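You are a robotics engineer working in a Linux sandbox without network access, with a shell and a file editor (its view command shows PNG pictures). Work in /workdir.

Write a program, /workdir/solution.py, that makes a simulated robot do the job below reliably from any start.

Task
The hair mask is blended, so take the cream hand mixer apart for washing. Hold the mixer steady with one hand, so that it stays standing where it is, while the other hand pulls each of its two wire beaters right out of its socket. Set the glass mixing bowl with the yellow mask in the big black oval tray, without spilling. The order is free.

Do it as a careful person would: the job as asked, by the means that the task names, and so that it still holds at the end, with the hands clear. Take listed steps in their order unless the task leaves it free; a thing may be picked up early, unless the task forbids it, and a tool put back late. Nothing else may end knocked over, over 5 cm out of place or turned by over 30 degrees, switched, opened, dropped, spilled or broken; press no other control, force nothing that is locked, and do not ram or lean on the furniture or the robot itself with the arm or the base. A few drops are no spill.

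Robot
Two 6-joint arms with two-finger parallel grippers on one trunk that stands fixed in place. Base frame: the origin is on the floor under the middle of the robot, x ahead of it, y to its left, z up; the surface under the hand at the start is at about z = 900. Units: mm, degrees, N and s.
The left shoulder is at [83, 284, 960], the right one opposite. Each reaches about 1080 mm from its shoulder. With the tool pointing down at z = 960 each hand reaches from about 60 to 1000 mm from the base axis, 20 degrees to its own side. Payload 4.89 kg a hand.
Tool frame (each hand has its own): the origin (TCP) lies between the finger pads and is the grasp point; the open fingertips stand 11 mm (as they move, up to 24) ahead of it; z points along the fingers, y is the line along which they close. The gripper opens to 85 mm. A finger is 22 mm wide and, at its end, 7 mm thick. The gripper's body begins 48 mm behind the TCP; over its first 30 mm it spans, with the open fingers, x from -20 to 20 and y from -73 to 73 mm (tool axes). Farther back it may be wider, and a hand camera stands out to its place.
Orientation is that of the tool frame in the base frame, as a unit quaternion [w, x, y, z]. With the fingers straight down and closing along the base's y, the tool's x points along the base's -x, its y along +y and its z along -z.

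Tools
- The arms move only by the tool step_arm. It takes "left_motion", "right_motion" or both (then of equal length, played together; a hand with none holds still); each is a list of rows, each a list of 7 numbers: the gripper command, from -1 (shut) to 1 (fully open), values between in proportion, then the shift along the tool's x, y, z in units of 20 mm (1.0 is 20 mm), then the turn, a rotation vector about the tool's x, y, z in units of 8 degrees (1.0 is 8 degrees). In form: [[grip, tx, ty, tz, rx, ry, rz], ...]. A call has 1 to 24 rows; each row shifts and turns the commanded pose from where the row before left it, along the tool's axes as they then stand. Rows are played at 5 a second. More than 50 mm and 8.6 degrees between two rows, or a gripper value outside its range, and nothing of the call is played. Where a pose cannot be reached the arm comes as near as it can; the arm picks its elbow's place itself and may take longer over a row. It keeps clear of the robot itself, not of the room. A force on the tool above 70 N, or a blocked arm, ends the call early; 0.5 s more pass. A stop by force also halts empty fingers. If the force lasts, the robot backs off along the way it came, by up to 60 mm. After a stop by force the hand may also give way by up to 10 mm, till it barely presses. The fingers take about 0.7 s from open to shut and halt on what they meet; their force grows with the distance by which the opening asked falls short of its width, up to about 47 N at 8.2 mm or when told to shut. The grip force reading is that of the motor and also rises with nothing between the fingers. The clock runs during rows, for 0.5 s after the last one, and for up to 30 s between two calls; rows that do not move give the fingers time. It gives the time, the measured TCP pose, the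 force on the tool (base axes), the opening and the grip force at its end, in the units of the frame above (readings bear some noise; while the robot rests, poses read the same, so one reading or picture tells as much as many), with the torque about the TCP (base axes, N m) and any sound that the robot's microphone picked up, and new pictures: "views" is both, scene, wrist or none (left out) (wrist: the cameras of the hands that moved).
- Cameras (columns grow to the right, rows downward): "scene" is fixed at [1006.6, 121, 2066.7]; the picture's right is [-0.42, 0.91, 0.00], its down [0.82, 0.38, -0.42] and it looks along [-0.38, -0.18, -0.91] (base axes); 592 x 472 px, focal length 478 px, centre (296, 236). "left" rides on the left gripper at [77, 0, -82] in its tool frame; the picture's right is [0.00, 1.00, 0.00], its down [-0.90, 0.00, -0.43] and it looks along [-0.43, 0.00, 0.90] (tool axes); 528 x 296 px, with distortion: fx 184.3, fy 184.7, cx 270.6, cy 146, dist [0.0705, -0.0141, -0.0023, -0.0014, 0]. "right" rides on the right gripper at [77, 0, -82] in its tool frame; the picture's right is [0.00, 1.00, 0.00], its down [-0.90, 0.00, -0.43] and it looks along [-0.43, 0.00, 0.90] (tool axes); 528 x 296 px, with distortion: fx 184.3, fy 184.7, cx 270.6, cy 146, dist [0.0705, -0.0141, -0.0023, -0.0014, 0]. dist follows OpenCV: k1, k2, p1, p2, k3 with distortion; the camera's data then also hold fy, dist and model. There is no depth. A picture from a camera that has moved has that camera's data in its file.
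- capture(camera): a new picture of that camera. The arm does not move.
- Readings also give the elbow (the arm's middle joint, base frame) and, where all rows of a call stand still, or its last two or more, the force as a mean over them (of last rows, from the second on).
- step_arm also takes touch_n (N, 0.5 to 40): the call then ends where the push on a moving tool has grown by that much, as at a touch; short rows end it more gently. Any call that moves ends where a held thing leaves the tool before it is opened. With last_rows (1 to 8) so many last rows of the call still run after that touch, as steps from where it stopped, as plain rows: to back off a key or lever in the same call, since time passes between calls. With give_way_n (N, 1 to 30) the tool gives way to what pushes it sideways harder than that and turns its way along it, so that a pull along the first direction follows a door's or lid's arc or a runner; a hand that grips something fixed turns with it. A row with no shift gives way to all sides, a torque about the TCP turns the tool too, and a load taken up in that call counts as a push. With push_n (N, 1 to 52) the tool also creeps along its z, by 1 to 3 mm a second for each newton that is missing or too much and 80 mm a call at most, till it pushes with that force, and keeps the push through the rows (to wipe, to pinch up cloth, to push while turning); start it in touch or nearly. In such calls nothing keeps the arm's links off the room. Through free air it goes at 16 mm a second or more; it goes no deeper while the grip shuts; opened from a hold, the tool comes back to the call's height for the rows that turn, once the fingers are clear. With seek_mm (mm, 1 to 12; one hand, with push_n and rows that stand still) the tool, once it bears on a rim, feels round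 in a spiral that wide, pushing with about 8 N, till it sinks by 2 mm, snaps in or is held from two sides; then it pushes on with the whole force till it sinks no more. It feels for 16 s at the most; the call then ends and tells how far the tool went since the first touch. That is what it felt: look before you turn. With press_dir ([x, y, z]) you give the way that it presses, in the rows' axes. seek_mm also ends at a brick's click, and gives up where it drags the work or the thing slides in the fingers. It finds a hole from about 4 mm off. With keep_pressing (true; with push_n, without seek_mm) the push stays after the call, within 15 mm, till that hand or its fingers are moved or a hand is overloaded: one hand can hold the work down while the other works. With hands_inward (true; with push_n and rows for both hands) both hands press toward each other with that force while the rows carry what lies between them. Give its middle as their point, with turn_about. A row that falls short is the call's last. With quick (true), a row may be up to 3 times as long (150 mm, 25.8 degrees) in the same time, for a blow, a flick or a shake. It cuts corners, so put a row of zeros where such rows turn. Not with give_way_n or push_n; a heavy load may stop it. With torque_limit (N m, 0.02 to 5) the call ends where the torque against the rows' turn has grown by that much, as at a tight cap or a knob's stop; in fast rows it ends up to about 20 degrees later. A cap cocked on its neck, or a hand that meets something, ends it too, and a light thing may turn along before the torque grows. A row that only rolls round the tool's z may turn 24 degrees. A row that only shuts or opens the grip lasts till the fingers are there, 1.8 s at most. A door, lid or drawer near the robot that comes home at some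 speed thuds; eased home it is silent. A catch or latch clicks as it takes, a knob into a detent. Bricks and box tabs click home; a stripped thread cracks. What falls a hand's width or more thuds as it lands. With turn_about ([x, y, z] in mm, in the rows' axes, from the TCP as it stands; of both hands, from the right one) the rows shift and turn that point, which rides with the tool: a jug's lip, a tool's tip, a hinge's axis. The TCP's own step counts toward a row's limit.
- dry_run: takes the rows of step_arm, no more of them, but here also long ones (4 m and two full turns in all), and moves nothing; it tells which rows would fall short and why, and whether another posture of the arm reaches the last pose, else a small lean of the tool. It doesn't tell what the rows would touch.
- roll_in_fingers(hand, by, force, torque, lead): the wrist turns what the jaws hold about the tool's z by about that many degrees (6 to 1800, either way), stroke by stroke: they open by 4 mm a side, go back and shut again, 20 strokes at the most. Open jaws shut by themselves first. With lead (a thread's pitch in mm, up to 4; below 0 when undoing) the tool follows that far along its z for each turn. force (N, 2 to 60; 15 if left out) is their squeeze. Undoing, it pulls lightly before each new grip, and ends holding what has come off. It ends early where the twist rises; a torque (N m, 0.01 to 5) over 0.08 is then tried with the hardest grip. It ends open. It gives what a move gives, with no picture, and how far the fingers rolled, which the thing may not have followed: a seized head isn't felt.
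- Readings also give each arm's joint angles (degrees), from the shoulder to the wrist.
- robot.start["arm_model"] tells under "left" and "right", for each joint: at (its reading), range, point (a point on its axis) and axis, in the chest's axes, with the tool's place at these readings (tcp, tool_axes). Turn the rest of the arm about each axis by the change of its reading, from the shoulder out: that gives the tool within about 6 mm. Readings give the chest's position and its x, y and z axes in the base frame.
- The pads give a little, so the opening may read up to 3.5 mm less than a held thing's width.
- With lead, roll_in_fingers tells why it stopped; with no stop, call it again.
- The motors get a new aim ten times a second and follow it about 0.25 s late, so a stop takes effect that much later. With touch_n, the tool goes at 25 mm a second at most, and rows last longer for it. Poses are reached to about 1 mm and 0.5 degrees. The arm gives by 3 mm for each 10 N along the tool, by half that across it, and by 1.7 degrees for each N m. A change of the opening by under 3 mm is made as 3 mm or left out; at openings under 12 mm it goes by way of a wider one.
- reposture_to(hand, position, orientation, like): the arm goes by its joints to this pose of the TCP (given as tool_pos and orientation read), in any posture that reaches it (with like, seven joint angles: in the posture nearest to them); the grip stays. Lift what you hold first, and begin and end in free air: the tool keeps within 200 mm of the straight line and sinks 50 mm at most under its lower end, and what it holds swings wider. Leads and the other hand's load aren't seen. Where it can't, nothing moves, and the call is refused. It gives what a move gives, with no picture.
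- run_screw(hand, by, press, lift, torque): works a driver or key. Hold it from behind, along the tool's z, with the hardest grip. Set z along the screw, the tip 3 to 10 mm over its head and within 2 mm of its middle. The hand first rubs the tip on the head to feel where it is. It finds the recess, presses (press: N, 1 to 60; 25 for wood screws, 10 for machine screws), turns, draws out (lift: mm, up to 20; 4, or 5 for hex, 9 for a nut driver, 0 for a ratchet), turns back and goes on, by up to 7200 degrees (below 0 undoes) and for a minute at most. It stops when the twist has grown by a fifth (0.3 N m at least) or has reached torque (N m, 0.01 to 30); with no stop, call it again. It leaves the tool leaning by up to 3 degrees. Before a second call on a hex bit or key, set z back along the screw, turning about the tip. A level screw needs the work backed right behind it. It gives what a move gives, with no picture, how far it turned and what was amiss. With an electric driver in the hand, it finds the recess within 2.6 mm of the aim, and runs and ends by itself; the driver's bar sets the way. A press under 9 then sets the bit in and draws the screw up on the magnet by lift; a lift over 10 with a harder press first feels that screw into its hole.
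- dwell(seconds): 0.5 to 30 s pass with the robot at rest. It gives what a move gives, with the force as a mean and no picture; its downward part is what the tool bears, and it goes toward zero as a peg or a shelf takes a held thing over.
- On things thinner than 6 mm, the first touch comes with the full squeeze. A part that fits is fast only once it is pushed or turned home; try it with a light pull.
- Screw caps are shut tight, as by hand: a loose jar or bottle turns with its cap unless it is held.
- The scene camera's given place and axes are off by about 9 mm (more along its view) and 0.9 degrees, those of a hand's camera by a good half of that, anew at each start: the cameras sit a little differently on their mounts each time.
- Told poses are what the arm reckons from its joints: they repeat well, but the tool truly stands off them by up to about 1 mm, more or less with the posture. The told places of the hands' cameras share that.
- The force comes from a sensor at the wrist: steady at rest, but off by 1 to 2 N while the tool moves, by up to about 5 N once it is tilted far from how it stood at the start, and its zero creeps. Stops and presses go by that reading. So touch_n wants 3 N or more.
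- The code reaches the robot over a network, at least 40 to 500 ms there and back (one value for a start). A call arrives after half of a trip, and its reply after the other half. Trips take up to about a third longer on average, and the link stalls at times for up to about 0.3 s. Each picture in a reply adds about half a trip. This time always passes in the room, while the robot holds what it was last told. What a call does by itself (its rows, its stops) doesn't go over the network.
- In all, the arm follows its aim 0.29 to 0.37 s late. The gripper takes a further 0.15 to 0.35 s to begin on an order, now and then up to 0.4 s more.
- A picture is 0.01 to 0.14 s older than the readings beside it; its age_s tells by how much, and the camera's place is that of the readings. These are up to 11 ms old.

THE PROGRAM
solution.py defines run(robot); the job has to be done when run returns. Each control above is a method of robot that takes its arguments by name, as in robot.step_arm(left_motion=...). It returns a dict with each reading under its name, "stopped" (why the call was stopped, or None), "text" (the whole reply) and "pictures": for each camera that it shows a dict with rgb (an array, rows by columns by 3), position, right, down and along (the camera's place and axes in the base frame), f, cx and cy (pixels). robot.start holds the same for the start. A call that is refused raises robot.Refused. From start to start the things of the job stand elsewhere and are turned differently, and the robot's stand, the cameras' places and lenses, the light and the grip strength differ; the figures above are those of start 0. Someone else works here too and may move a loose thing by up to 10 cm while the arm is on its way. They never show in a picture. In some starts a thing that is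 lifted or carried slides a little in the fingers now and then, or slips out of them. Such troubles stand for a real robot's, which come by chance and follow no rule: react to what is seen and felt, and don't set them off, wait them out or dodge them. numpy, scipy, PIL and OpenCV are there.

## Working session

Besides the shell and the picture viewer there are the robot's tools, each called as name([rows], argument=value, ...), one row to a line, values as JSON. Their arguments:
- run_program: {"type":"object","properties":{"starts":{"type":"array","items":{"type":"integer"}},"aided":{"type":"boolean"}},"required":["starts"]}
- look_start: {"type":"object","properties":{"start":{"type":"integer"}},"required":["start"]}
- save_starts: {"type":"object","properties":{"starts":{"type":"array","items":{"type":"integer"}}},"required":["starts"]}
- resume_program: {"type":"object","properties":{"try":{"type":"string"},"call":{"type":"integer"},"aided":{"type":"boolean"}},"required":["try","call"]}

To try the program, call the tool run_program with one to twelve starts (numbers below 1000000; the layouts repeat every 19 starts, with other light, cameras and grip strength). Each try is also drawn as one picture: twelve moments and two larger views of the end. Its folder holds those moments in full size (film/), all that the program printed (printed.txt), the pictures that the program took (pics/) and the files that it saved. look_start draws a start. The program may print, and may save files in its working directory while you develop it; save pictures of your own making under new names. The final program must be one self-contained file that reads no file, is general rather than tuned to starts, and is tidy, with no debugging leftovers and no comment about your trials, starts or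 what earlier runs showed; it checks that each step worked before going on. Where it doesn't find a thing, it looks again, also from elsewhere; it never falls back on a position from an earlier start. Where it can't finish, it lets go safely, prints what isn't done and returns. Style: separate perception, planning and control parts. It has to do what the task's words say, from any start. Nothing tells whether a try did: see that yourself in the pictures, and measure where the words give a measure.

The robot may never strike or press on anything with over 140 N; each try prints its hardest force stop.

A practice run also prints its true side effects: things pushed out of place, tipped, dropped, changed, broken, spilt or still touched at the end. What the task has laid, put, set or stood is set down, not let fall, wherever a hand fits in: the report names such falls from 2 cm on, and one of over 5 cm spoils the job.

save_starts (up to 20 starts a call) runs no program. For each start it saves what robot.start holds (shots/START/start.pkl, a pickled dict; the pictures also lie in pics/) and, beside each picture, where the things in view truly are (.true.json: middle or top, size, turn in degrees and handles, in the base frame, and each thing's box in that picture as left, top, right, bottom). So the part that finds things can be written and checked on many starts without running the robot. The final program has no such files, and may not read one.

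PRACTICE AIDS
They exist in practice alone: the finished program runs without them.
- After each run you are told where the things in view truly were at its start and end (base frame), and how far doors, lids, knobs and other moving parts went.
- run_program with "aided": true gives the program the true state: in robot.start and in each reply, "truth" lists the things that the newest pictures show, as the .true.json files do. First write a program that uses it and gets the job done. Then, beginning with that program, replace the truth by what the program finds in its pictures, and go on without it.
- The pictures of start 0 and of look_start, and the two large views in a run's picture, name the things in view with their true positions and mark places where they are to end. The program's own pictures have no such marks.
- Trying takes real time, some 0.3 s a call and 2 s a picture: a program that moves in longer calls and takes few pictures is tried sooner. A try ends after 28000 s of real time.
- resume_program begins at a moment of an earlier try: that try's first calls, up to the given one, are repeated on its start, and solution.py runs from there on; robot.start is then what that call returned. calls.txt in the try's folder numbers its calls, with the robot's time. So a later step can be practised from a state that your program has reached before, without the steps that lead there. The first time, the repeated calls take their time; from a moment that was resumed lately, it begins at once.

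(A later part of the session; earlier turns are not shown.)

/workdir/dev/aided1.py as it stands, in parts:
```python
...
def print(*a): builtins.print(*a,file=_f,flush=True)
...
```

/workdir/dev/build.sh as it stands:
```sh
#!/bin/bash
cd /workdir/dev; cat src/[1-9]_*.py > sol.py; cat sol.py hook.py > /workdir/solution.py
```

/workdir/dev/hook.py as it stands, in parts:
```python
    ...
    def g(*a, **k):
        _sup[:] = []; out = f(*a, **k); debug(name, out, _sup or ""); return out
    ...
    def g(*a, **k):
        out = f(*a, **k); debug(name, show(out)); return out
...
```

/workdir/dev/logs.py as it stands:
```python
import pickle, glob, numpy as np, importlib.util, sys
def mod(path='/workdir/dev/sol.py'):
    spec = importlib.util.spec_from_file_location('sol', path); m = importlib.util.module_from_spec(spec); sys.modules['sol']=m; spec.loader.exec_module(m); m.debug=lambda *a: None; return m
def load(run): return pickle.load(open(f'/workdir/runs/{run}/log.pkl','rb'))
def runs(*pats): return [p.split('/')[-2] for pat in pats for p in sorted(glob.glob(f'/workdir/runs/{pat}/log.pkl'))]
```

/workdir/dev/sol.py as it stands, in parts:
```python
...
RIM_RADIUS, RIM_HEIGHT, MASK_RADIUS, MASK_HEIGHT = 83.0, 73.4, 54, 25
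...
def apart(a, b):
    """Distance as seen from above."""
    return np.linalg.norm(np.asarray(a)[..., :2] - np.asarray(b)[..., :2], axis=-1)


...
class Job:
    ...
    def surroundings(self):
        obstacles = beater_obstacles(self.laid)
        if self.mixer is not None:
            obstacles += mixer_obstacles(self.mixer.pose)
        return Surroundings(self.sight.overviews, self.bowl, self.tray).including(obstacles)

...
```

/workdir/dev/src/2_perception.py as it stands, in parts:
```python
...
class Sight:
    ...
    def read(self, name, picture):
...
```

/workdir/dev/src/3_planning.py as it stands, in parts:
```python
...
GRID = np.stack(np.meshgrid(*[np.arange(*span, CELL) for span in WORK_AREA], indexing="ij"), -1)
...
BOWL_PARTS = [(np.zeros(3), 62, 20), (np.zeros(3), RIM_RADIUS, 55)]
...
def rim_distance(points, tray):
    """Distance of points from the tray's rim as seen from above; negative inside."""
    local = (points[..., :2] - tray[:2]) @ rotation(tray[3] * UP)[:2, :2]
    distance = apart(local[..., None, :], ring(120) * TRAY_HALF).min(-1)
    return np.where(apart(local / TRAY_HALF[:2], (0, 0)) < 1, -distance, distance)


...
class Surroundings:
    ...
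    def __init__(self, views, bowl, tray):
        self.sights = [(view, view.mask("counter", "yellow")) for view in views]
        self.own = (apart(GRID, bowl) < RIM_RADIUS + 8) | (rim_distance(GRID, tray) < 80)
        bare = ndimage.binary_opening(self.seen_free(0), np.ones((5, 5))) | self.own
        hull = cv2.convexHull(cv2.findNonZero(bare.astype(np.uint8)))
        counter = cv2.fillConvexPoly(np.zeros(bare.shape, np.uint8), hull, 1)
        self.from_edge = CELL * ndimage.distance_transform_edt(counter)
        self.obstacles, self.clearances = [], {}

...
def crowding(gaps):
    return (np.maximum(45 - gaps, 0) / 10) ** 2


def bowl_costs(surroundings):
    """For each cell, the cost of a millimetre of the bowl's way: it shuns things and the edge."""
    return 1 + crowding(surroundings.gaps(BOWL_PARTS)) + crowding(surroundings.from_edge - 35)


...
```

```bash
cd /workdir; cat > dev/maps.py <<'EOF'
import sys,cv2,numpy as np,glob
ims=[cv2.imread(f'/workdir/runs/{r}/maps.png') for r in sys.argv[1:]]
w=max(i.shape[1] for i in ims)
cv2.imwrite('/tmp/a.png',np.vstack([np.pad(i,((0,3),(0,w-i.shape[1]),(0,0))) for i in ims]))
EOF
python dev/maps.py 009_start0 009_start1 009_start3 009_start11; for s in 0 1 3 11; do echo == $s; grep -E "^(choose|gaps|measure_slide|measure_beater)|stopped in.*held" runs/009_start$s/dbg.txt | cut -c1-330 ; cat runs/009_start$s/printed.txt; done
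```

```text
== 0
choose_resting_place [420. 450. 900.  90.]
measure_beater [421.6 449.9 900.   85.7] [0.66, 0.55]
choose_resting_place [760. 430. 900.  90.]
measure_beater [746.8 430.7 899.9  91.4] [0.49, 0.57]
choose_carry ('right', RimGrip(azimuth=200, turn=1), [([625, 291, 915], 915), ([484, 274, 915], 915), ([420, 127, 915], 915), ([470, -30, 915], 915), ([522, -82, 915], 915), ([829, -324, 919], 954), ([827, -373, 919], 919)])
gaps [ 18  37  47  47  50  55  47  44  44  45  51  53  48  47  47  53  51  47  48  53  51  45  45  47  55  65  79  88  97  99 106 107 127 147 152 138 127 119 117 114 117 133 158 176] hand 45.5481769479874 edge 150.0
measure_slide 0.5 
measure_slide 2.5 
measure_slide 2.0 
measure_slide 3.5 
measure_slide 2.0 
measure_slide 0.0 
measure_slide 1.5 
== 1
choose_resting_place [370. 450. 900.  90.]
measure_beater [372.8 449.7 900.   84.6] [0.77, 0.5]
choose_resting_place [760. 480. 900.  90.]
measure_beater [752.1 480.3 899.9  92.2] [0.6, 0.6]
choose_carry ('right', RimGrip(azimuth=220, turn=1), [([576, 377, 915], 915), ([440, 280, 915], 915), ([439, 121, 915], 915), ([514, -23, 915], 915), ([745, -248, 919], 954), ([816, -317, 919], 919)])
gaps [ 37  47  53  51  45  44  45  51  60  53  47  47  50  47  47  47  50  47  47  44  47  51  60  72  78  97 117 139 152 176 195 185 172 167 164 171 167 172 181] hand 58.36487692656017 edge 150.0
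measure_slide 1.0 
measure_slide 11.5 
choose_carry ('right', RimGrip(azimuth=240, turn=1), [([454, 282, 915], 915), ([426, 124, 915], 915), ([512, -21, 915], 915), ([530, -38, 916], 916), ([745, -247, 919], 954), ([816, -317, 919], 919)])
gaps [ 42  42  56  48  47  47  48  47  53  48  47  47  44  45  51  60  72  78  97 117 139 152 176 197 199 185 177 181 171 171 175 181] hand 106.7468245269452 edge 150.0
measure_slide 0 
measure_slide 0.5 
measure_slide 3.5 
measure_slide 3.5 
measure_slide 3.0 
measure_slide 3.0 
== 3
choose_resting_place [370.  450.  900.   89.1]
measure_beater [371.  449.9 900.   84. ] [0.79, 0.48]
choose_resting_place [760.  480.  900.   89.1]
measure_beater [752.1 480.3 899.9  90.3] [0.53, 0.79]
choose_carry ('right', RimGrip(azimuth=200, turn=1), [([663, 338, 915], 915), ([512, 352, 915], 915), ([420, 218, 915], 915), ([450, 56, 915], 915), ([509, -19, 915], 915), ([734, -245, 919], 954), ([803, -314, 919], 919)])
gaps [ 17  27  38  37  37  43  51  45  44  44  45  51  55  53  48  47  48  53  42  47  50  47  39  51  51  55  65  72  88 107 127 137 157 177 182 195 185 177 175 171 171 175 177] hand 15.465538072133008 edge 150.0
measure_slide 0.5 
measure_slide 0.5 
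measure_slide 2.0 
measure_slide 2.0 
measure_slide 2.5 
measure_slide 1.0 
measure_slide 4.0 
== 11
choose_resting_place [330. 410. 900.  90.]
measure_beater [328.5 410.2 900.   82.9] [0.79, 0.48]
choose_resting_place [710. 420. 900.  90.]
measure_beater [699.1 420.5 899.9  91.2] [0.66, 0.67]
choose_carry ('right', RimGrip(azimuth=240, turn=1), [([489, 331, 915], 915), ([370, 205, 915], 915), ([390, 35, 915], 915), ([473, -83, 915], 915), ([689, -317, 919], 954), ([761, -386, 919], 919)])
gaps [ 40  55  55  45  44  45  51  53  48  47  48  53  53  47  50  47  47  51  51  55  60  72  88 107 117 137 145 147 158 169 181 181 175 171 164 167 177 183] hand 50.31258760079257 edge 140.0
measure_slide 0 
measure_slide 0 
measure_slide 1.0 
measure_slide 0.0 
measure_slide 0 
measure_slide 0 
```

View /tmp/a.png

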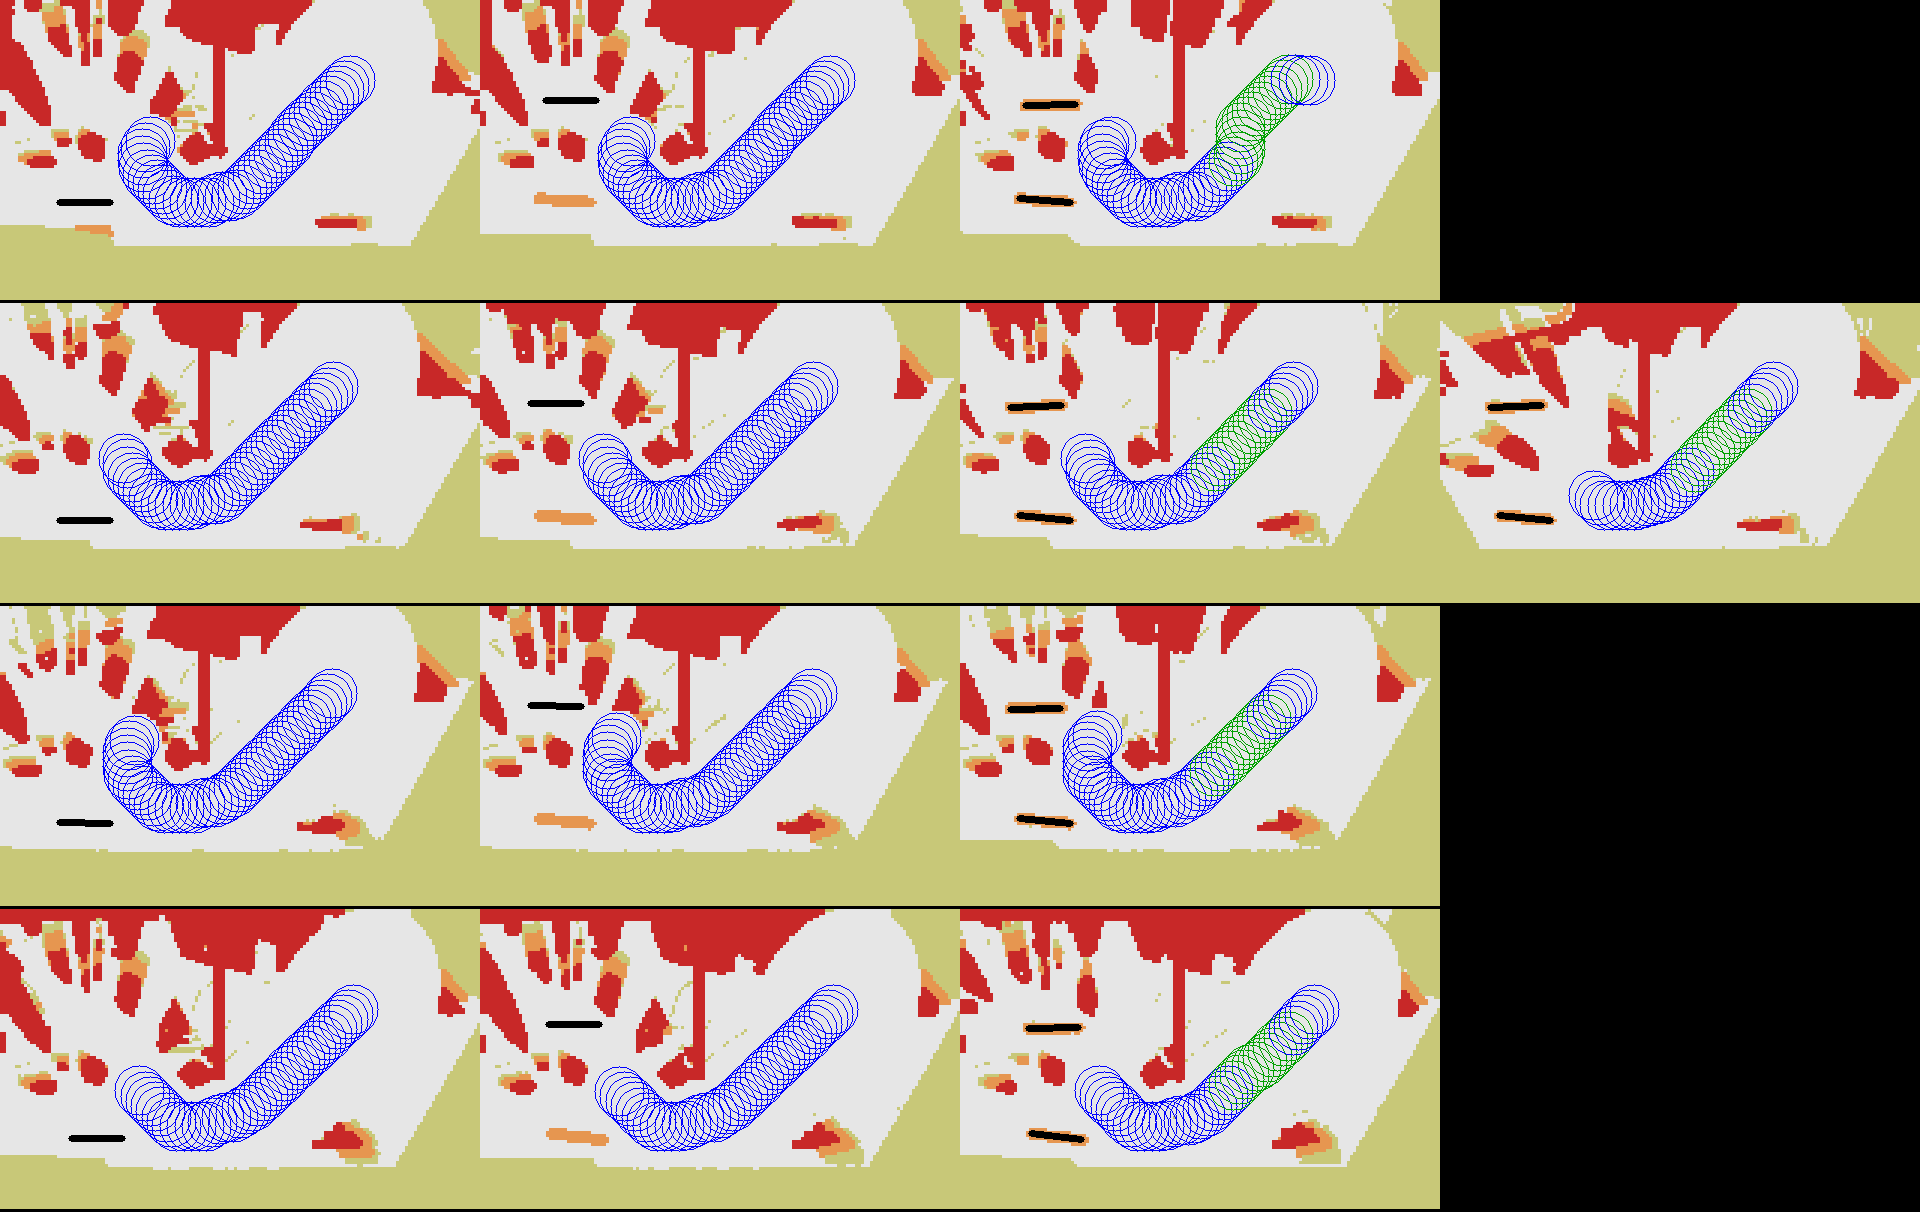

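```bash
cd /workdir/dev; python - <<'EOF'
p='src/3_planning.py'; s=open(p).read()
s=s.replace('''        self.own = (apart(GRID, bowl) < RIM_RADIUS + 8) | (rim_distance(GRID, tray) < 80)
''','''        self.from_rim = rim_distance(GRID, tray)
        self.own = (apart(GRID, bowl) < RIM_RADIUS + 8) | (self.from_rim < 80)
''')
s=s.replace('''    """For each cell, the cost of a millimetre of the bowl's way: it shuns things and the edge."""
    return 1 + crowding(surroundings.gaps(BOWL_PARTS)) + crowding(surroundings.from_edge - 35)
''','''    """The cost of a millimetre of the bowl's way: it shuns things, the edge and the tray's rim."""
    return (1 + crowding(surroundings.gaps(BOWL_PARTS)) + crowding(surroundings.from_edge - 35)
            + (abs(surroundings.from_rim) < 130))
''')
open(p,'w').write(s)
EOF
./build.sh; cat > summ.py <<'EOF'
from logs import *
import sys,re
np.set_printoptions(precision=0, suppress=True, linewidth=200)
for r in sorted(runs(*sys.argv[1:]),key=lambda r:(r[:3],int(r.split('start')[1]))):
    L=load(r); d=open(f'/workdir/runs/{r}/dbg.txt').read()
    first={}; moved={}
    for i,(n,k,R) in enumerate(L):
        for t in R.get('truth',[]) or []:
            c=np.array(t.get('centre',t.get('top',[0,0,0])),float)
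            f=first.setdefault(t['name'],c)
            if np.linalg.norm(c-f)>3 and t['name'] not in moved: moved[t['name']]=(i,(c-f))
    mv={k:v for k,v in moved.items() if 'beater' not in k and 'spindle' not in k and not ('bowl' in k and v[1][2]>5)}
    cal=[float(x) for x in re.findall(r'cal ([\d.]+)',d)]
    sl=re.findall(r'measure_slide (\S+)',d)
    sb=re.findall(r'seated_beaters (.*)',d)
    nones=re.findall(r'(\w+) None',d)
    stops=[x[:60] for x in re.findall(r'stopped in row \d+ \(\w+ hand\): (.*)',d) if 'changed by as much' not in x]
    gaps=[min(int(x) for x in g.split()[2:]) for g in re.findall(r'gaps \[([^\]]*)\]',d) if len(g.split())>3]
    print(r,'calls',len(L),'carries',d.count('choose_carry'),'slides',' '.join(sl),'| cal',min(cal[2:]),'| seated',sb,'| gap',gaps,'| None',nones,'| stops',stops,'| short',d.count('fall short'),'| moved',mv, '|',open(f'/workdir/runs/{r}/printed.txt').read().strip())
EOF
python summ.py '009*'
```

```text
009_start0 calls 92 carries 1 slides 0.5 2.5 2.0 3.5 2.0 0.0 1.5 | cal 0.6 | seated ['[21.5, -21.5] [0.59, 0.58]', '[] [0.11, 0.24]'] | gap [44] | None [] | stops [] | short 0 | moved {'glass mixing bowl': (66, array([1., 0., 3.]))} | 
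009_start1 calls 111 carries 2 slides 1.0 11.5 0 0.5 3.5 3.5 3.0 3.0 | cal 0.58 | seated ['[21.5, -21.5] [0.6, 0.56]', '[] [0.16, 0.24]'] | gap [44, 44] | None [] | stops [] | short 0 | moved {'lid': (42, array([ 40., -45.,   0.]))} | 
009_start3 calls 93 carries 1 slides 0.5 0.5 2.0 2.0 2.5 1.0 4.0 | cal 0.6 | seated ['[21.5, -21.5] [0.6, 0.52]', '[] [0.12, 0.27]'] | gap [37] | None [] | stops [] | short 3 | moved {'mixer speed slider': (23, array([-3.,  1., -1.])), 'lid': (38, array([ 40., -45.,   0.])), 'glass mixing bowl': (67, array([1., 1., 4.]))} | 
009_start11 calls 88 carries 1 slides 0 0 1.0 0.0 0 0 | cal 0.59 | seated ['[21.5, -21.5] [0.56, 0.47]', '[] [0.13, 0.22]'] | gap [44] | None [] | stops [] | short 0 | moved {'glass mixing bowl': (64, array([-2.,  2.,  2.]))} | 
```

run_program(starts=[21,23,24,25,26,27,28,29,31,32,33,34], aided=true)

```text
start 21: the program ran to its end; ended at 187 s after 89 calls; force stops 0; side effects: none; picture: runs/010_start21/film.png
truly, at the start (base frame, mm): hand mixer middle [554.0, 167.0, 988.0], turned -88.0 degrees; glass mixing bowl middle [572.0, 334.0, 937.0], turned -95.0 degrees; black tray top [758.0, -324.0, 904.0], turned -28.0 degrees; left beater middle [524.0, 292.0, 1051.0], turned 90.0 degrees; right beater middle [567.0, 292.0, 1051.0], turned 90.0 degrees; mixer eject button middle [545.0, 103.0, 1044.0], slid to -0.0 (shut 0.0, open 7.0); mixer speed slider middle [542.0, 101.0, 1001.0], slid to -0.0 (shut 0.0, open 24.0); green lid of the storage pot middle [555.0, 535.0, 962.0], turned -84.0 degrees; white storage pot middle [555.0, 535.0, 933.0], turned -84.0 degrees
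truly, at the end (base frame, mm): hand mixer middle [553.0, 168.0, 988.0], turned -89.0 degrees; left mixer spindle middle [522.0, 218.0, 1051.0], turned to -0.0 degrees (shut 0.0, open 360.0); right mixer spindle middle [565.0, 218.0, 1051.0], turned to 0.0 degrees (shut 0.0, open 360.0); glass mixing bowl middle [766.0, -317.0, 941.0], turned -92.0 degrees; black tray top [758.0, -324.0, 904.0], turned -28.0 degrees; green lid of the storage pot middle [555.0, 535.0, 962.0], turned -84.0 degrees; left beater middle [332.0, 532.0, 912.0], turned -17.0 degrees; white storage pot middle [555.0, 535.0, 933.0], turned -84.0 degrees; spoon middle [585.0, 705.0, 909.0], turned -82.0 degrees; silicone spatula middle [518.0, 810.0, 906.0], turned -87.0 degrees; comb middle [310.0, -310.0, 902.0], turned -95.0 degrees
truly, parts that move: mixer eject button slides from 0 (shut) to 7 (open) mm: -0 at the start, -0 to -0 on the way, -0 at the end; mixer speed slider slides from 0 (shut) to 24 (open) mm: -0 at the start, -0 to -0 on the way, -0 at the end; left mixer spindle turns from 0 (shut) to 360 (open) degrees: -0 at the start, -0 to -0 on the way, -0 at the end; right mixer spindle turns from 0 (shut) to 360 (open) degrees: 0 at the start, 0 to 0 on the way, 0 at the end

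start 23: the program ran to its end; ended at 167 s after 91 calls; force stops 0; side effects: none; picture: runs/010_start23/film.png
truly, at the start (base frame, mm): hand mixer middle [554.0, 167.0, 988.0], turned -88.0 degrees; glass mixing bowl middle [546.0, 357.0, 937.0], turned 8.0 degrees; black tray top [758.0, -324.0, 904.0], turned -28.0 degrees; left beater middle [524.0, 292.0, 1051.0], turned 90.0 degrees; right beater middle [567.0, 292.0, 1051.0], turned 90.0 degrees; mixer eject button middle [545.0, 103.0, 1044.0], slid to -0.0 (shut 0.0, open 7.0); mixer speed slider middle [542.0, 101.0, 1001.0], slid to -0.0 (shut 0.0, open 24.0); green lid of the storage pot middle [555.0, 535.0, 962.0], turned -84.0 degrees; white storage pot middle [555.0, 535.0, 933.0], turned -84.0 degrees
truly, at the end (base frame, mm): hand mixer middle [554.0, 168.0, 988.0], turned -90.0 degrees; left mixer spindle middle [524.0, 218.0, 1051.0], turned to -0.0 degrees (shut 0.0, open 360.0); right mixer spindle middle [567.0, 218.0, 1051.0], turned to 0.0 degrees (shut 0.0, open 360.0); glass mixing bowl middle [789.0, -334.0, 941.0], turned 10.0 degrees; black tray top [758.0, -324.0, 904.0], turned -28.0 degrees; green lid of the storage pot middle [555.0, 535.0, 962.0], turned -84.0 degrees; left beater middle [343.0, 543.0, 912.0], turned -15.0 degrees; white storage pot middle [555.0, 535.0, 933.0], turned -84.0 degrees; spoon middle [585.0, 705.0, 909.0], turned -82.0 degrees; silicone spatula middle [518.0, 810.0, 906.0], turned -87.0 degrees; comb middle [310.0, -310.0, 902.0], turned -95.0 degrees
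truly, parts that move: mixer eject button slides from 0 (shut) to 7 (open) mm: -0 at the start, -0 to -0 on the way, -0 at the end; mixer speed slider slides from 0 (shut) to 24 (open) mm: -0 at the start, -0 to -0 on the way, -0 at the end; left mixer spindle turns from 0 (shut) to 360 (open) degrees: -0 at the start, -0 to -0 on the way, -0 at the end; right mixer spindle turns from 0 (shut) to 360 (open) degrees: 0 at the start, 0 to 0 on the way, 0 at the end; microwave door turns from 0 (shut) to 100 (open) degrees: 0 at the start, 0 to 0 on the way, 0 at the end

start 24: the program ran to its end; ended at 150 s after 89 calls; force stops 0; side effects: none; picture: runs/010_start24/film.png
truly, at the start (base frame, mm): hand mixer middle [604.0, 117.0, 988.0], turned -88.0 degrees; glass mixing bowl middle [654.0, 310.0, 937.0], turned 172.0 degrees; black tray top [808.0, -374.0, 904.0], turned -28.0 degrees; left beater middle [574.0, 242.0, 1051.0], turned 90.0 degrees; right beater middle [617.0, 242.0, 1051.0], turned 90.0 degrees; mixer eject button middle [595.0, 53.0, 1044.0], slid to -0.0 (shut 0.0, open 7.0); mixer speed slider middle [592.0, 51.0, 1001.0], slid to -0.0 (shut 0.0, open 24.0); green lid of the storage pot middle [605.0, 485.0, 962.0], turned -84.0 degrees; white storage pot middle [605.0, 485.0, 933.0], turned -84.0 degrees; comb middle [360.0, -360.0, 902.0], turned -95.0 degrees
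truly, at the end (base frame, mm): hand mixer middle [604.0, 117.0, 988.0], turned -90.0 degrees; left mixer spindle middle [573.0, 167.0, 1051.0], turned to -0.0 degrees (shut 0.0, open 360.0); right mixer spindle middle [616.0, 167.0, 1051.0], turned to 0.0 degrees (shut 0.0, open 360.0); glass mixing bowl middle [814.0, -392.0, 941.0], turned 172.0 degrees; black tray top [808.0, -374.0, 904.0], turned -28.0 degrees; left beater middle [384.0, 462.0, 912.0], turned -17.0 degrees; green lid of the storage pot middle [605.0, 485.0, 962.0], turned -84.0 degrees; white storage pot middle [605.0, 485.0, 933.0], turned -84.0 degrees; comb middle [360.0, -360.0, 902.0], turned -95.0 degrees; silicone spatula middle [568.0, 760.0, 906.0], turned -87.0 degrees; spoon middle [635.0, 655.0, 909.0], turned -82.0 degrees
truly, parts that move: mixer eject button slides from 0 (shut) to 7 (open) mm: -0 at the start, -0 to -0 on the way, -0 at the end; mixer speed slider slides from 0 (shut) to 24 (open) mm: -0 at the start, -0 to -0 on the way, -0 at the end; left mixer spindle turns from 0 (shut) to 360 (open) degrees: -0 at the start, -0 to -0 on the way, -0 at the end; right mixer spindle turns from 0 (shut) to 360 (open) degrees: 0 at the start, 0 to 0 on the way, 0 at the end

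start 25: the program ran to its end; ended at 146 s after 93 calls; force stops 0; side effects: none; picture: runs/010_start25/film.png
truly, at the start (base frame, mm): hand mixer middle [554.0, 167.0, 988.0], turned -88.0 degrees; glass mixing bowl middle [622.0, 348.0, 937.0], turned 92.0 degrees; black tray top [758.0, -324.0, 904.0], turned -28.0 degrees; left beater middle [524.0, 292.0, 1051.0], turned 90.0 degrees; right beater middle [567.0, 292.0, 1051.0], turned 90.0 degrees; mixer eject button middle [545.0, 103.0, 1044.0], slid to -0.0 (shut 0.0, open 7.0); mixer speed slider middle [542.0, 101.0, 1001.0], slid to -0.0 (shut 0.0, open 24.0); green lid of the storage pot middle [555.0, 535.0, 962.0], turned -84.0 degrees; white storage pot middle [555.0, 535.0, 933.0], turned -84.0 degrees; brown lid of the conditioner jar middle [790.0, 423.0, 987.0], turned 120.0 degrees
truly, at the end (base frame, mm): hand mixer middle [553.0, 168.0, 988.0], turned -89.0 degrees; left mixer spindle middle [522.0, 218.0, 1051.0], turned to -0.0 degrees (shut 0.0, open 360.0); right mixer spindle middle [565.0, 218.0, 1051.0], turned to 0.0 degrees (shut 0.0, open 360.0); glass mixing bowl middle [783.0, -328.0, 941.0], turned 90.0 degrees; black tray top [758.0, -324.0, 904.0], turned -28.0 degrees; green lid of the storage pot middle [555.0, 535.0, 962.0], turned -84.0 degrees; left beater middle [403.0, 594.0, 912.0], turned -16.0 degrees; right beater middle [320.0, 514.0, 912.0], turned -161.0 degrees; white storage pot middle [555.0, 535.0, 933.0], turned -84.0 degrees; spoon middle [585.0, 705.0, 909.0], turned -82.0 degrees; silicone spatula middle [518.0, 810.0, 906.0], turned -87.0 degrees; comb middle [310.0, -310.0, 902.0], turned -95.0 degrees
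truly, parts that move: mixer eject button slides from 0 (shut) to 7 (open) mm: -0 at the start, -0 to -0 on the way, -0 at the end; mixer speed slider slides from 0 (shut) to 24 (open) mm: -0 at the start, -0 to -0 on the way, -0 at the end; left mixer spindle turns from 0 (shut) to 360 (open) degrees: -0 at the start, -0 to -0 on the way, -0 at the end; right mixer spindle turns from 0 (shut) to 360 (open) degrees: 0 at the start, 0 to 0 on the way, 0 at the end; microwave door turns from 0 (shut) to 100 (open) degrees: 0 at the start, 0 to 0 on the way, 0 at the end

start 26: the program ran to its end; ended at 144 s after 91 calls; force stops 0; side effects: none; picture: runs/010_start26/film.png
truly, at the start (base frame, mm): hand mixer middle [554.0, 167.0, 988.0], turned -88.0 degrees; glass mixing bowl middle [623.0, 351.0, 937.0], turned -87.0 degrees; black tray top [758.0, -324.0, 904.0], turned -28.0 degrees; left beater middle [524.0, 292.0, 1051.0], turned 90.0 degrees; right beater middle [567.0, 292.0, 1051.0], turned 90.0 degrees; mixer eject button middle [545.0, 103.0, 1044.0], slid to -0.0 (shut 0.0, open 7.0); green lid of the storage pot middle [555.0, 535.0, 962.0], turned -84.0 degrees; comb middle [310.0, -310.0, 902.0], turned -95.0 degrees; white storage pot middle [555.0, 535.0, 933.0], turned -84.0 degrees
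truly, at the end (base frame, mm): hand mixer middle [554.0, 167.0, 988.0], turned -89.0 degrees; left mixer spindle middle [524.0, 217.0, 1051.0], turned to 0.0 degrees (shut 0.0, open 360.0); right mixer spindle middle [567.0, 217.0, 1051.0], turned to -0.0 degrees (shut 0.0, open 360.0); glass mixing bowl middle [786.0, -327.0, 941.0], turned -89.0 degrees; black tray top [758.0, -324.0, 904.0], turned -28.0 degrees; green lid of the storage pot middle [555.0, 535.0, 962.0], turned -84.0 degrees; left beater middle [353.0, 552.0, 912.0], turned -15.0 degrees; white storage pot middle [555.0, 535.0, 933.0], turned -84.0 degrees; spoon middle [585.0, 705.0, 909.0], turned -82.0 degrees; silicone spatula middle [518.0, 810.0, 906.0], turned -87.0 degrees; comb middle [310.0, -310.0, 902.0], turned -95.0 degrees
truly, parts that move: mixer eject button slides from 0 (shut) to 7 (open) mm: -0 at the start, -0 to -0 on the way, -0 at the end; mixer speed slider slides from 0 (shut) to 24 (open) mm: -0 at the start, -0 to -0 on the way, -0 at the end; left mixer spindle turns from 0 (shut) to 360 (open) degrees: -0 at the start, -0 to -0 on the way, 0 at the end; right mixer spindle turns from 0 (shut) to 360 (open) degrees: 0 at the start, 0 to 0 on the way, -0 at the end; microwave door turns from 0 (shut) to 100 (open) degrees: 0 at the start, 0 to 0 on the way, 0 at the end

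start 27: the program ran to its end; ended at 142 s after 92 calls; force stops 0; side effects: none; picture: runs/010_start27/film.png
truly, at the start (base frame, mm): hand mixer middle [554.0, 167.0, 988.0], turned -88.0 degrees; left mixer spindle middle [524.0, 217.0, 1051.0], turned to -0.0 degrees (shut 0.0, open 360.0); right mixer spindle middle [567.0, 217.0, 1051.0], turned to 0.0 degrees (shut 0.0, open 360.0); glass mixing bowl middle [629.0, 342.0, 937.0], turned -94.0 degrees; black tray top [758.0, -324.0, 904.0], turned -28.0 degrees; left beater middle [524.0, 292.0, 1051.0], turned 90.0 degrees; right beater middle [567.0, 292.0, 1051.0], turned 90.0 degrees; mixer eject button middle [545.0, 103.0, 1044.0], slid to -0.0 (shut 0.0, open 7.0); green lid of the storage pot middle [555.0, 535.0, 962.0], turned -84.0 degrees; mixer speed slider middle [542.0, 101.0, 1001.0], slid to -0.0 (shut 0.0, open 24.0); white storage pot middle [555.0, 535.0, 933.0], turned -84.0 degrees; brown lid of the conditioner jar middle [790.0, 423.0, 987.0], turned 120.0 degrees; jar of deep conditioner middle [790.0, 423.0, 945.0], turned 120.0 degrees
truly, at the end (base frame, mm): hand mixer middle [555.0, 167.0, 988.0], turned -90.0 degrees; left mixer spindle middle [524.0, 217.0, 1051.0], turned to -0.0 degrees (shut 0.0, open 360.0); right mixer spindle middle [567.0, 217.0, 1051.0], turned to 0.0 degrees (shut 0.0, open 360.0); glass mixing bowl middle [770.0, -323.0, 941.0], turned -93.0 degrees; black tray top [758.0, -324.0, 904.0], turned -28.0 degrees; left beater middle [385.0, 575.0, 912.0], turned -18.0 degrees; green lid of the storage pot middle [555.0, 535.0, 962.0], turned -84.0 degrees; white storage pot middle [555.0, 535.0, 933.0], turned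 -84.0 degrees; spoon middle [585.0, 705.0, 909.0], turned -82.0 degrees; silicone spatula middle [518.0, 810.0, 906.0], turned -87.0 degrees; comb middle [310.0, -310.0, 902.0], turned -95.0 degrees
truly, parts that move: left mixer spindle turns from 0 (shut) to 360 (open) degrees: -0 at the start, -0 to -0 on the way, -0 at the end; right mixer spindle turns from 0 (shut) to 360 (open) degrees: 0 at the start, 0 to 0 on the way, 0 at the end; mixer eject button slides from 0 (shut) to 7 (open) mm: -0 at the start, -0 to -0 on the way, -0 at the end; mixer speed slider slides from 0 (shut) to 24 (open) mm: -0 at the start, -0 to -0 on the way, -0 at the end

start 28: the program ran to its end; ended at 159 s after 89 calls; force stops 0; side effects: none; picture: runs/010_start28/film.png
truly, at the start (base frame, mm): hand mixer middle [554.0, 167.0, 988.0], turned -88.0 degrees; left mixer spindle middle [524.0, 217.0, 1051.0], turned to -0.0 degrees (shut 0.0, open 360.0); right mixer spindle middle [567.0, 217.0, 1051.0], turned to 0.0 degrees (shut 0.0, open 360.0); glass mixing bowl middle [554.0, 356.0, 937.0], turned 163.0 degrees; black tray top [758.0, -324.0, 904.0], turned -28.0 degrees; left beater middle [524.0, 292.0, 1051.0], turned 90.0 degrees; right beater middle [567.0, 292.0, 1051.0], turned 90.0 degrees; green lid of the storage pot middle [555.0, 535.0, 962.0], turned -84.0 degrees; mixer eject button middle [545.0, 103.0, 1044.0], slid to -0.0 (shut 0.0, open 7.0); mixer speed slider middle [542.0, 101.0, 1001.0], slid to -0.0 (shut 0.0, open 24.0); white storage pot middle [555.0, 535.0, 933.0], turned -84.0 degrees; brown lid of the conditioner jar middle [790.0, 423.0, 987.0], turned 120.0 degrees; spoon middle [585.0, 705.0, 909.0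], turned -82.0 degrees; jar of deep conditioner middle [790.0, 423.0, 945.0], turned 120.0 degrees; measuring jug middle [765.0, 725.0, 972.0], turned -125.0 degrees; silicone spatula middle [518.0, 810.0, 906.0], turned -87.0 degrees
truly, at the end (base frame, mm): hand mixer middle [554.0, 168.0, 988.0], turned -89.0 degrees; left mixer spindle middle [523.0, 218.0, 1051.0], turned to 0.0 degrees (shut 0.0, open 360.0); right mixer spindle middle [566.0, 218.0, 1051.0], turned to -0.0 degrees (shut 0.0, open 360.0); glass mixing bowl middle [759.0, -313.0, 941.0], turned 165.0 degrees; black tray top [758.0, -324.0, 904.0], turned -28.0 degrees; green lid of the storage pot middle [555.0, 535.0, 962.0], turned -84.0 degrees; left beater middle [334.0, 525.0, 912.0], turned -21.0 degrees; white storage pot middle [555.0, 535.0, 933.0], turned -84.0 degrees; spoon middle [585.0, 705.0, 909.0], turned -82.0 degrees; silicone spatula middle [518.0, 810.0, 906.0], turned -87.0 degrees; comb middle [310.0, -310.0, 902.0], turned -95.0 degrees
truly, parts that move: left mixer spindle turns from 0 (shut) to 360 (open) degrees: -0 at the start, -0 to -0 on the way, 0 at the end; right mixer spindle turns from 0 (shut) to 360 (open) degrees: 0 at the start, 0 to 0 on the way, -0 at the end; mixer eject button slides from 0 (shut) to 7 (open) mm: -0 at the start, -0 to -0 on the way, -0 at the end; mixer speed slider slides from 0 (shut) to 24 (open) mm: -0 at the start, -0 to -0 on the way, -0 at the end

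start 29: the program ran to its end; ended at 148 s after 89 calls; force stops 0; side effects: none; picture: runs/010_start29/film.png
truly, at the start (base frame, mm): hand mixer middle [554.0, 167.0, 988.0], turned -88.0 degrees; left mixer spindle middle [524.0, 217.0, 1051.0], turned to -0.0 degrees (shut 0.0, open 360.0); right mixer spindle middle [567.0, 217.0, 1051.0], turned to 0.0 degrees (shut 0.0, open 360.0); glass mixing bowl middle [591.0, 347.0, 937.0], turned -95.0 degrees; black tray top [758.0, -324.0, 904.0], turned -28.0 degrees; mixer eject button middle [545.0, 103.0, 1044.0], slid to -0.0 (shut 0.0, open 7.0); left beater middle [524.0, 292.0, 1051.0], turned 90.0 degrees; mixer speed slider middle [542.0, 101.0, 1001.0], slid to -0.0 (shut 0.0, open 24.0); right beater middle [567.0, 292.0, 1051.0], turned 90.0 degrees; green lid of the storage pot middle [555.0, 535.0, 962.0], turned -84.0 degrees; white storage pot middle [555.0, 535.0, 933.0], turned -84.0 degrees; comb middle [310.0, -310.0, 902.0], turned -95.0 degrees; brown lid of the conditioner jar middle [790.0, 423.0, 987.0], turned 120.0 degrees; spoon middle [585.0, 705.0, 909.0], turned -82.0 degrees; mixer cord middle [822.0, 33.0, 933.0]
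truly, at the end (base frame, mm): hand mixer middle [554.0, 168.0, 988.0], turned -90.0 degrees; left mixer spindle middle [524.0, 218.0, 1051.0], turned to -0.0 degrees (shut 0.0, open 360.0); right mixer spindle middle [567.0, 218.0, 1051.0], turned to 0.0 degrees (shut 0.0, open 360.0); glass mixing bowl middle [759.0, -323.0, 941.0], turned -93.0 degrees; black tray top [758.0, -324.0, 904.0], turned -28.0 degrees; green lid of the storage pot middle [555.0, 535.0, 962.0], turned -84.0 degrees; left beater middle [323.0, 513.0, 912.0], turned -16.0 degrees; white storage pot middle [555.0, 535.0, 933.0], turned -84.0 degrees; spoon middle [585.0, 705.0, 909.0], turned -82.0 degrees; silicone spatula middle [518.0, 810.0, 906.0], turned -87.0 degrees; comb middle [310.0, -310.0, 902.0], turned -95.0 degrees
truly, parts that move: left mixer spindle turns from 0 (shut) to 360 (open) degrees: -0 at the start, -0 to -0 on the way, -0 at the end; right mixer spindle turns from 0 (shut) to 360 (open) degrees: 0 at the start, 0 to 0 on the way, 0 at the end; mixer eject button slides from 0 (shut) to 7 (open) mm: -0 at the start, -0 to -0 on the way, -0 at the end; mixer speed slider slides from 0 (shut) to 24 (open) mm: -0 at the start, -0 to -0 on the way, -0 at the end

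start 31: the program ran to its end; ended at 150 s after 89 calls; force stops 0; side effects: none; picture: runs/010_start31/film.png
truly, at the start (base frame, mm): hand mixer middle [554.0, 117.0, 988.0], turned -88.0 degrees; left mixer spindle middle [524.0, 167.0, 1051.0], turned to -0.0 degrees (shut 0.0, open 360.0); right mixer spindle middle [567.0, 167.0, 1051.0], turned to 0.0 degrees (shut 0.0, open 360.0); glass mixing bowl middle [553.0, 293.0, 937.0], turned 2.0 degrees; black tray top [758.0, -374.0, 904.0], turned -28.0 degrees; mixer eject button middle [545.0, 53.0, 1044.0], slid to -0.0 (shut 0.0, open 7.0); green lid of the storage pot middle [555.0, 485.0, 962.0], turned -84.0 degrees; left beater middle [524.0, 242.0, 1051.0], turned 90.0 degrees; right beater middle [567.0, 242.0, 1051.0], turned 90.0 degrees; mixer speed slider middle [542.0, 51.0, 1001.0], slid to -0.0 (shut 0.0, open 24.0); white storage pot middle [555.0, 485.0, 933.0], turned -84.0 degrees; spoon middle [585.0, 655.0, 909.0], turned -82.0 degrees; brown lid of the conditioner jar middle [790.0, 373.0, 987.0], turned 120.0 degrees; jar of deep conditioner middle [790.0, 373.0, 945.0], turned 120.0 degrees; silicone spatula middle [518.0, 760.0, 906.0], turned -87.0 degrees; measuring jug middle [765.0, 675.0, 972.0], turned -125.0 degrees
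truly, at the end (base frame, mm): hand mixer middle [553.0, 117.0, 988.0], turned -89.0 degrees; left mixer spindle middle [523.0, 167.0, 1051.0], turned to 0.0 degrees (shut 0.0, open 360.0); right mixer spindle middle [566.0, 168.0, 1051.0], turned to -0.0 degrees (shut 0.0, open 360.0); glass mixing bowl middle [773.0, -373.0, 941.0], turned 2.0 degrees; black tray top [758.0, -374.0, 904.0], turned -28.0 degrees; left beater middle [341.0, 491.0, 912.0], turned -16.0 degrees; green lid of the storage pot middle [555.0, 485.0, 962.0], turned -84.0 degrees; white storage pot middle [555.0, 485.0, 933.0], turned -84.0 degrees; silicone spatula middle [518.0, 760.0, 906.0], turned -87.0 degrees; spoon middle [585.0, 655.0, 909.0], turned -82.0 degrees; comb middle [310.0, -360.0, 902.0], turned -95.0 degrees
truly, parts that move: left mixer spindle turns from 0 (shut) to 360 (open) degrees: -0 at the start, -0 to -0 on the way, 0 at the end; right mixer spindle turns from 0 (shut) to 360 (open) degrees: 0 at the start, 0 to 0 on the way, -0 at the end; mixer eject button slides from 0 (shut) to 7 (open) mm: -0 at the start, -0 to -0 on the way, -0 at the end; mixer speed slider slides from 0 (shut) to 24 (open) mm: -0 at the start, -0 to -0 on the way, -0 at the end

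start 32: the program ran to its end; ended at 179 s after 110 calls; force stops 0; side effects: none; picture: runs/010_start32/film.png
truly, at the start (base frame, mm): hand mixer middle [604.0, 167.0, 988.0], turned -88.0 degrees; left mixer spindle middle [574.0, 217.0, 1051.0], turned to -0.0 degrees (shut 0.0, open 360.0); right mixer spindle middle [617.0, 217.0, 1051.0], turned to 0.0 degrees (shut 0.0, open 360.0); glass mixing bowl middle [629.0, 358.0, 937.0], turned -87.0 degrees; black tray top [808.0, -324.0, 904.0], turned -28.0 degrees; left beater middle [574.0, 292.0, 1051.0], turned 90.0 degrees; right beater middle [617.0, 292.0, 1051.0], turned 90.0 degrees; green lid of the storage pot middle [605.0, 535.0, 962.0], turned -84.0 degrees; mixer eject button middle [595.0, 103.0, 1044.0], slid to -0.0 (shut 0.0, open 7.0); white storage pot middle [605.0, 535.0, 933.0], turned -84.0 degrees; mixer speed slider middle [592.0, 101.0, 1001.0], slid to -0.0 (shut 0.0, open 24.0); brown lid of the conditioner jar middle [840.0, 423.0, 987.0], turned 120.0 degrees; spoon middle [635.0, 705.0, 909.0], turned -82.0 degrees; jar of deep conditioner middle [840.0, 423.0, 945.0], turned 120.0 degrees; comb middle [360.0, -310.0, 902.0], turned -95.0 degrees
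truly, at the end (base frame, mm): hand mixer middle [603.0, 168.0, 988.0], turned -90.0 degrees; left mixer spindle middle [572.0, 218.0, 1051.0], turned to -0.0 degrees (shut 0.0, open 360.0); right mixer spindle middle [615.0, 218.0, 1051.0], turned to 0.0 degrees (shut 0.0, open 360.0); glass mixing bowl middle [797.0, -329.0, 941.0], turned -90.0 degrees; black tray top [808.0, -324.0, 904.0], turned -28.0 degrees; left beater middle [385.0, 522.0, 912.0], turned -18.0 degrees; green lid of the storage pot middle [605.0, 535.0, 962.0], turned -84.0 degrees; white storage pot middle [605.0, 535.0, 933.0], turned -84.0 degrees; silicone spatula middle [568.0, 810.0, 906.0], turned -87.0 degrees; comb middle [360.0, -310.0, 902.0], turned -95.0 degrees; spoon middle [635.0, 705.0, 909.0], turned -82.0 degrees
truly, parts that move: left mixer spindle turns from 0 (shut) to 360 (open) degrees: -0 at the start, -0 to -0 on the way, -0 at the end; right mixer spindle turns from 0 (shut) to 360 (open) degrees: 0 at the start, 0 to 0 on the way, 0 at the end; mixer eject button slides from 0 (shut) to 7 (open) mm: -0 at the start, -0 to -0 on the way, -0 at the end; mixer speed slider slides from 0 (shut) to 24 (open) mm: -0 at the start, -0 to -0 on the way, -0 at the end; second right kitchen unit drawer slides from 0 (shut) to 475 (open) mm: 0 at the start, 0 to 0 on the way, 0 at the end; microwave door turns from 0 (shut) to 100 (open) degrees: 0 at the start, 0 to 0 on the way, 0 at the end

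start 33: the program ran to its end; ended at 144 s after 89 calls; force stops 0; side effects: none; picture: runs/010_start33/film.png
truly, at the start (base frame, mm): hand mixer middle [604.0, 167.0, 988.0], turned -88.0 degrees; left mixer spindle middle [574.0, 217.0, 1051.0], turned to -0.0 degrees (shut 0.0, open 360.0); glass mixing bowl middle [671.0, 370.0, 937.0], turned 102.0 degrees; black tray top [808.0, -324.0, 904.0], turned -28.0 degrees; left beater middle [574.0, 292.0, 1051.0], turned 90.0 degrees; right beater middle [617.0, 292.0, 1051.0], turned 90.0 degrees; mixer eject button middle [595.0, 103.0, 1044.0], slid to -0.0 (shut 0.0, open 7.0); mixer speed slider middle [592.0, 101.0, 1001.0], slid to -0.0 (shut 0.0, open 24.0); green lid of the storage pot middle [605.0, 535.0, 962.0], turned -84.0 degrees; white storage pot middle [605.0, 535.0, 933.0], turned -84.0 degrees; brown lid of the conditioner jar middle [840.0, 423.0, 987.0], turned 120.0 degrees
truly, at the end (base frame, mm): hand mixer middle [604.0, 167.0, 988.0], turned -89.0 degrees; left mixer spindle middle [573.0, 217.0, 1051.0], turned to -0.0 degrees (shut 0.0, open 360.0); right mixer spindle middle [616.0, 217.0, 1051.0], turned to 0.0 degrees (shut 0.0, open 360.0); glass mixing bowl middle [819.0, -314.0, 941.0], turned 105.0 degrees; black tray top [808.0, -324.0, 904.0], turned -28.0 degrees; left beater middle [395.0, 532.0, 912.0], turned -17.0 degrees; green lid of the storage pot middle [605.0, 535.0, 962.0], turned -84.0 degrees; white storage pot middle [605.0, 535.0, 933.0], turned -84.0 degrees; silicone spatula middle [568.0, 810.0, 906.0], turned -87.0 degrees; spoon middle [635.0, 705.0, 909.0], turned -82.0 degrees; comb middle [360.0, -310.0, 902.0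], turned -95.0 degrees
truly, parts that move: left mixer spindle turns from 0 (shut) to 360 (open) degrees: -0 at the start, -0 to -0 on the way, -0 at the end; mixer eject button slides from 0 (shut) to 7 (open) mm: -0 at the start, -0 to -0 on the way, -0 at the end; mixer speed slider slides from 0 (shut) to 24 (open) mm: -0 at the start, -0 to -0 on the way, -0 at the end; right mixer spindle turns from 0 (shut) to 360 (open) degrees: 0 at the start, 0 to 0 on the way, 0 at the end

start 34: the program ran to its end; ended at 152 s after 89 calls; force stops 0; side effects: none; picture: runs/010_start34/film.png
truly, at the start (base frame, mm): hand mixer middle [554.0, 167.0, 988.0], turned -88.0 degrees; glass mixing bowl middle [560.0, 362.0, 937.0], turned -62.0 degrees; black tray top [758.0, -324.0, 904.0], turned -28.0 degrees; left beater middle [524.0, 292.0, 1051.0], turned 90.0 degrees; right beater middle [567.0, 292.0, 1051.0], turned 90.0 degrees; mixer eject button middle [545.0, 103.0, 1044.0], slid to -0.0 (shut 0.0, open 7.0); mixer speed slider middle [542.0, 101.0, 1001.0], slid to -0.0 (shut 0.0, open 24.0); green lid of the storage pot middle [555.0, 535.0, 962.0], turned -84.0 degrees; white storage pot middle [555.0, 535.0, 933.0], turned -84.0 degrees; comb middle [310.0, -310.0, 902.0], turned -95.0 degrees; brown lid of the conditioner jar middle [790.0, 423.0, 987.0], turned 120.0 degrees
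truly, at the end (base frame, mm): hand mixer middle [553.0, 167.0, 988.0], turned -89.0 degrees; left mixer spindle middle [523.0, 217.0, 1051.0], turned to 0.0 degrees (shut 0.0, open 360.0); right mixer spindle middle [566.0, 217.0, 1051.0], turned to -0.0 degrees (shut 0.0, open 360.0); glass mixing bowl middle [754.0, -321.0, 941.0], turned -62.0 degrees; black tray top [758.0, -324.0, 904.0], turned -28.0 degrees; green lid of the storage pot middle [555.0, 535.0, 962.0], turned -84.0 degrees; left beater middle [361.0, 554.0, 912.0], turned -15.0 degrees; white storage pot middle [555.0, 535.0, 933.0], turned -84.0 degrees; spoon middle [585.0, 705.0, 909.0], turned -82.0 degrees; silicone spatula middle [518.0, 810.0, 906.0], turned -87.0 degrees; comb middle [310.0, -310.0, 902.0], turned -95.0 degrees
truly, parts that move: mixer eject button slides from 0 (shut) to 7 (open) mm: -0 at the start, -0 to -0 on the way, -0 at the end; mixer speed slider slides from 0 (shut) to 24 (open) mm: -0 at the start, -0 to -0 on the way, -0 at the end; left mixer spindle turns from 0 (shut) to 360 (open) degrees: -0 at the start, -0 to -0 on the way, 0 at the end; right mixer spindle turns from 0 (shut) to 360 (open) degrees: 0 at the start, 0 to 0 on the way, -0 at the end
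```

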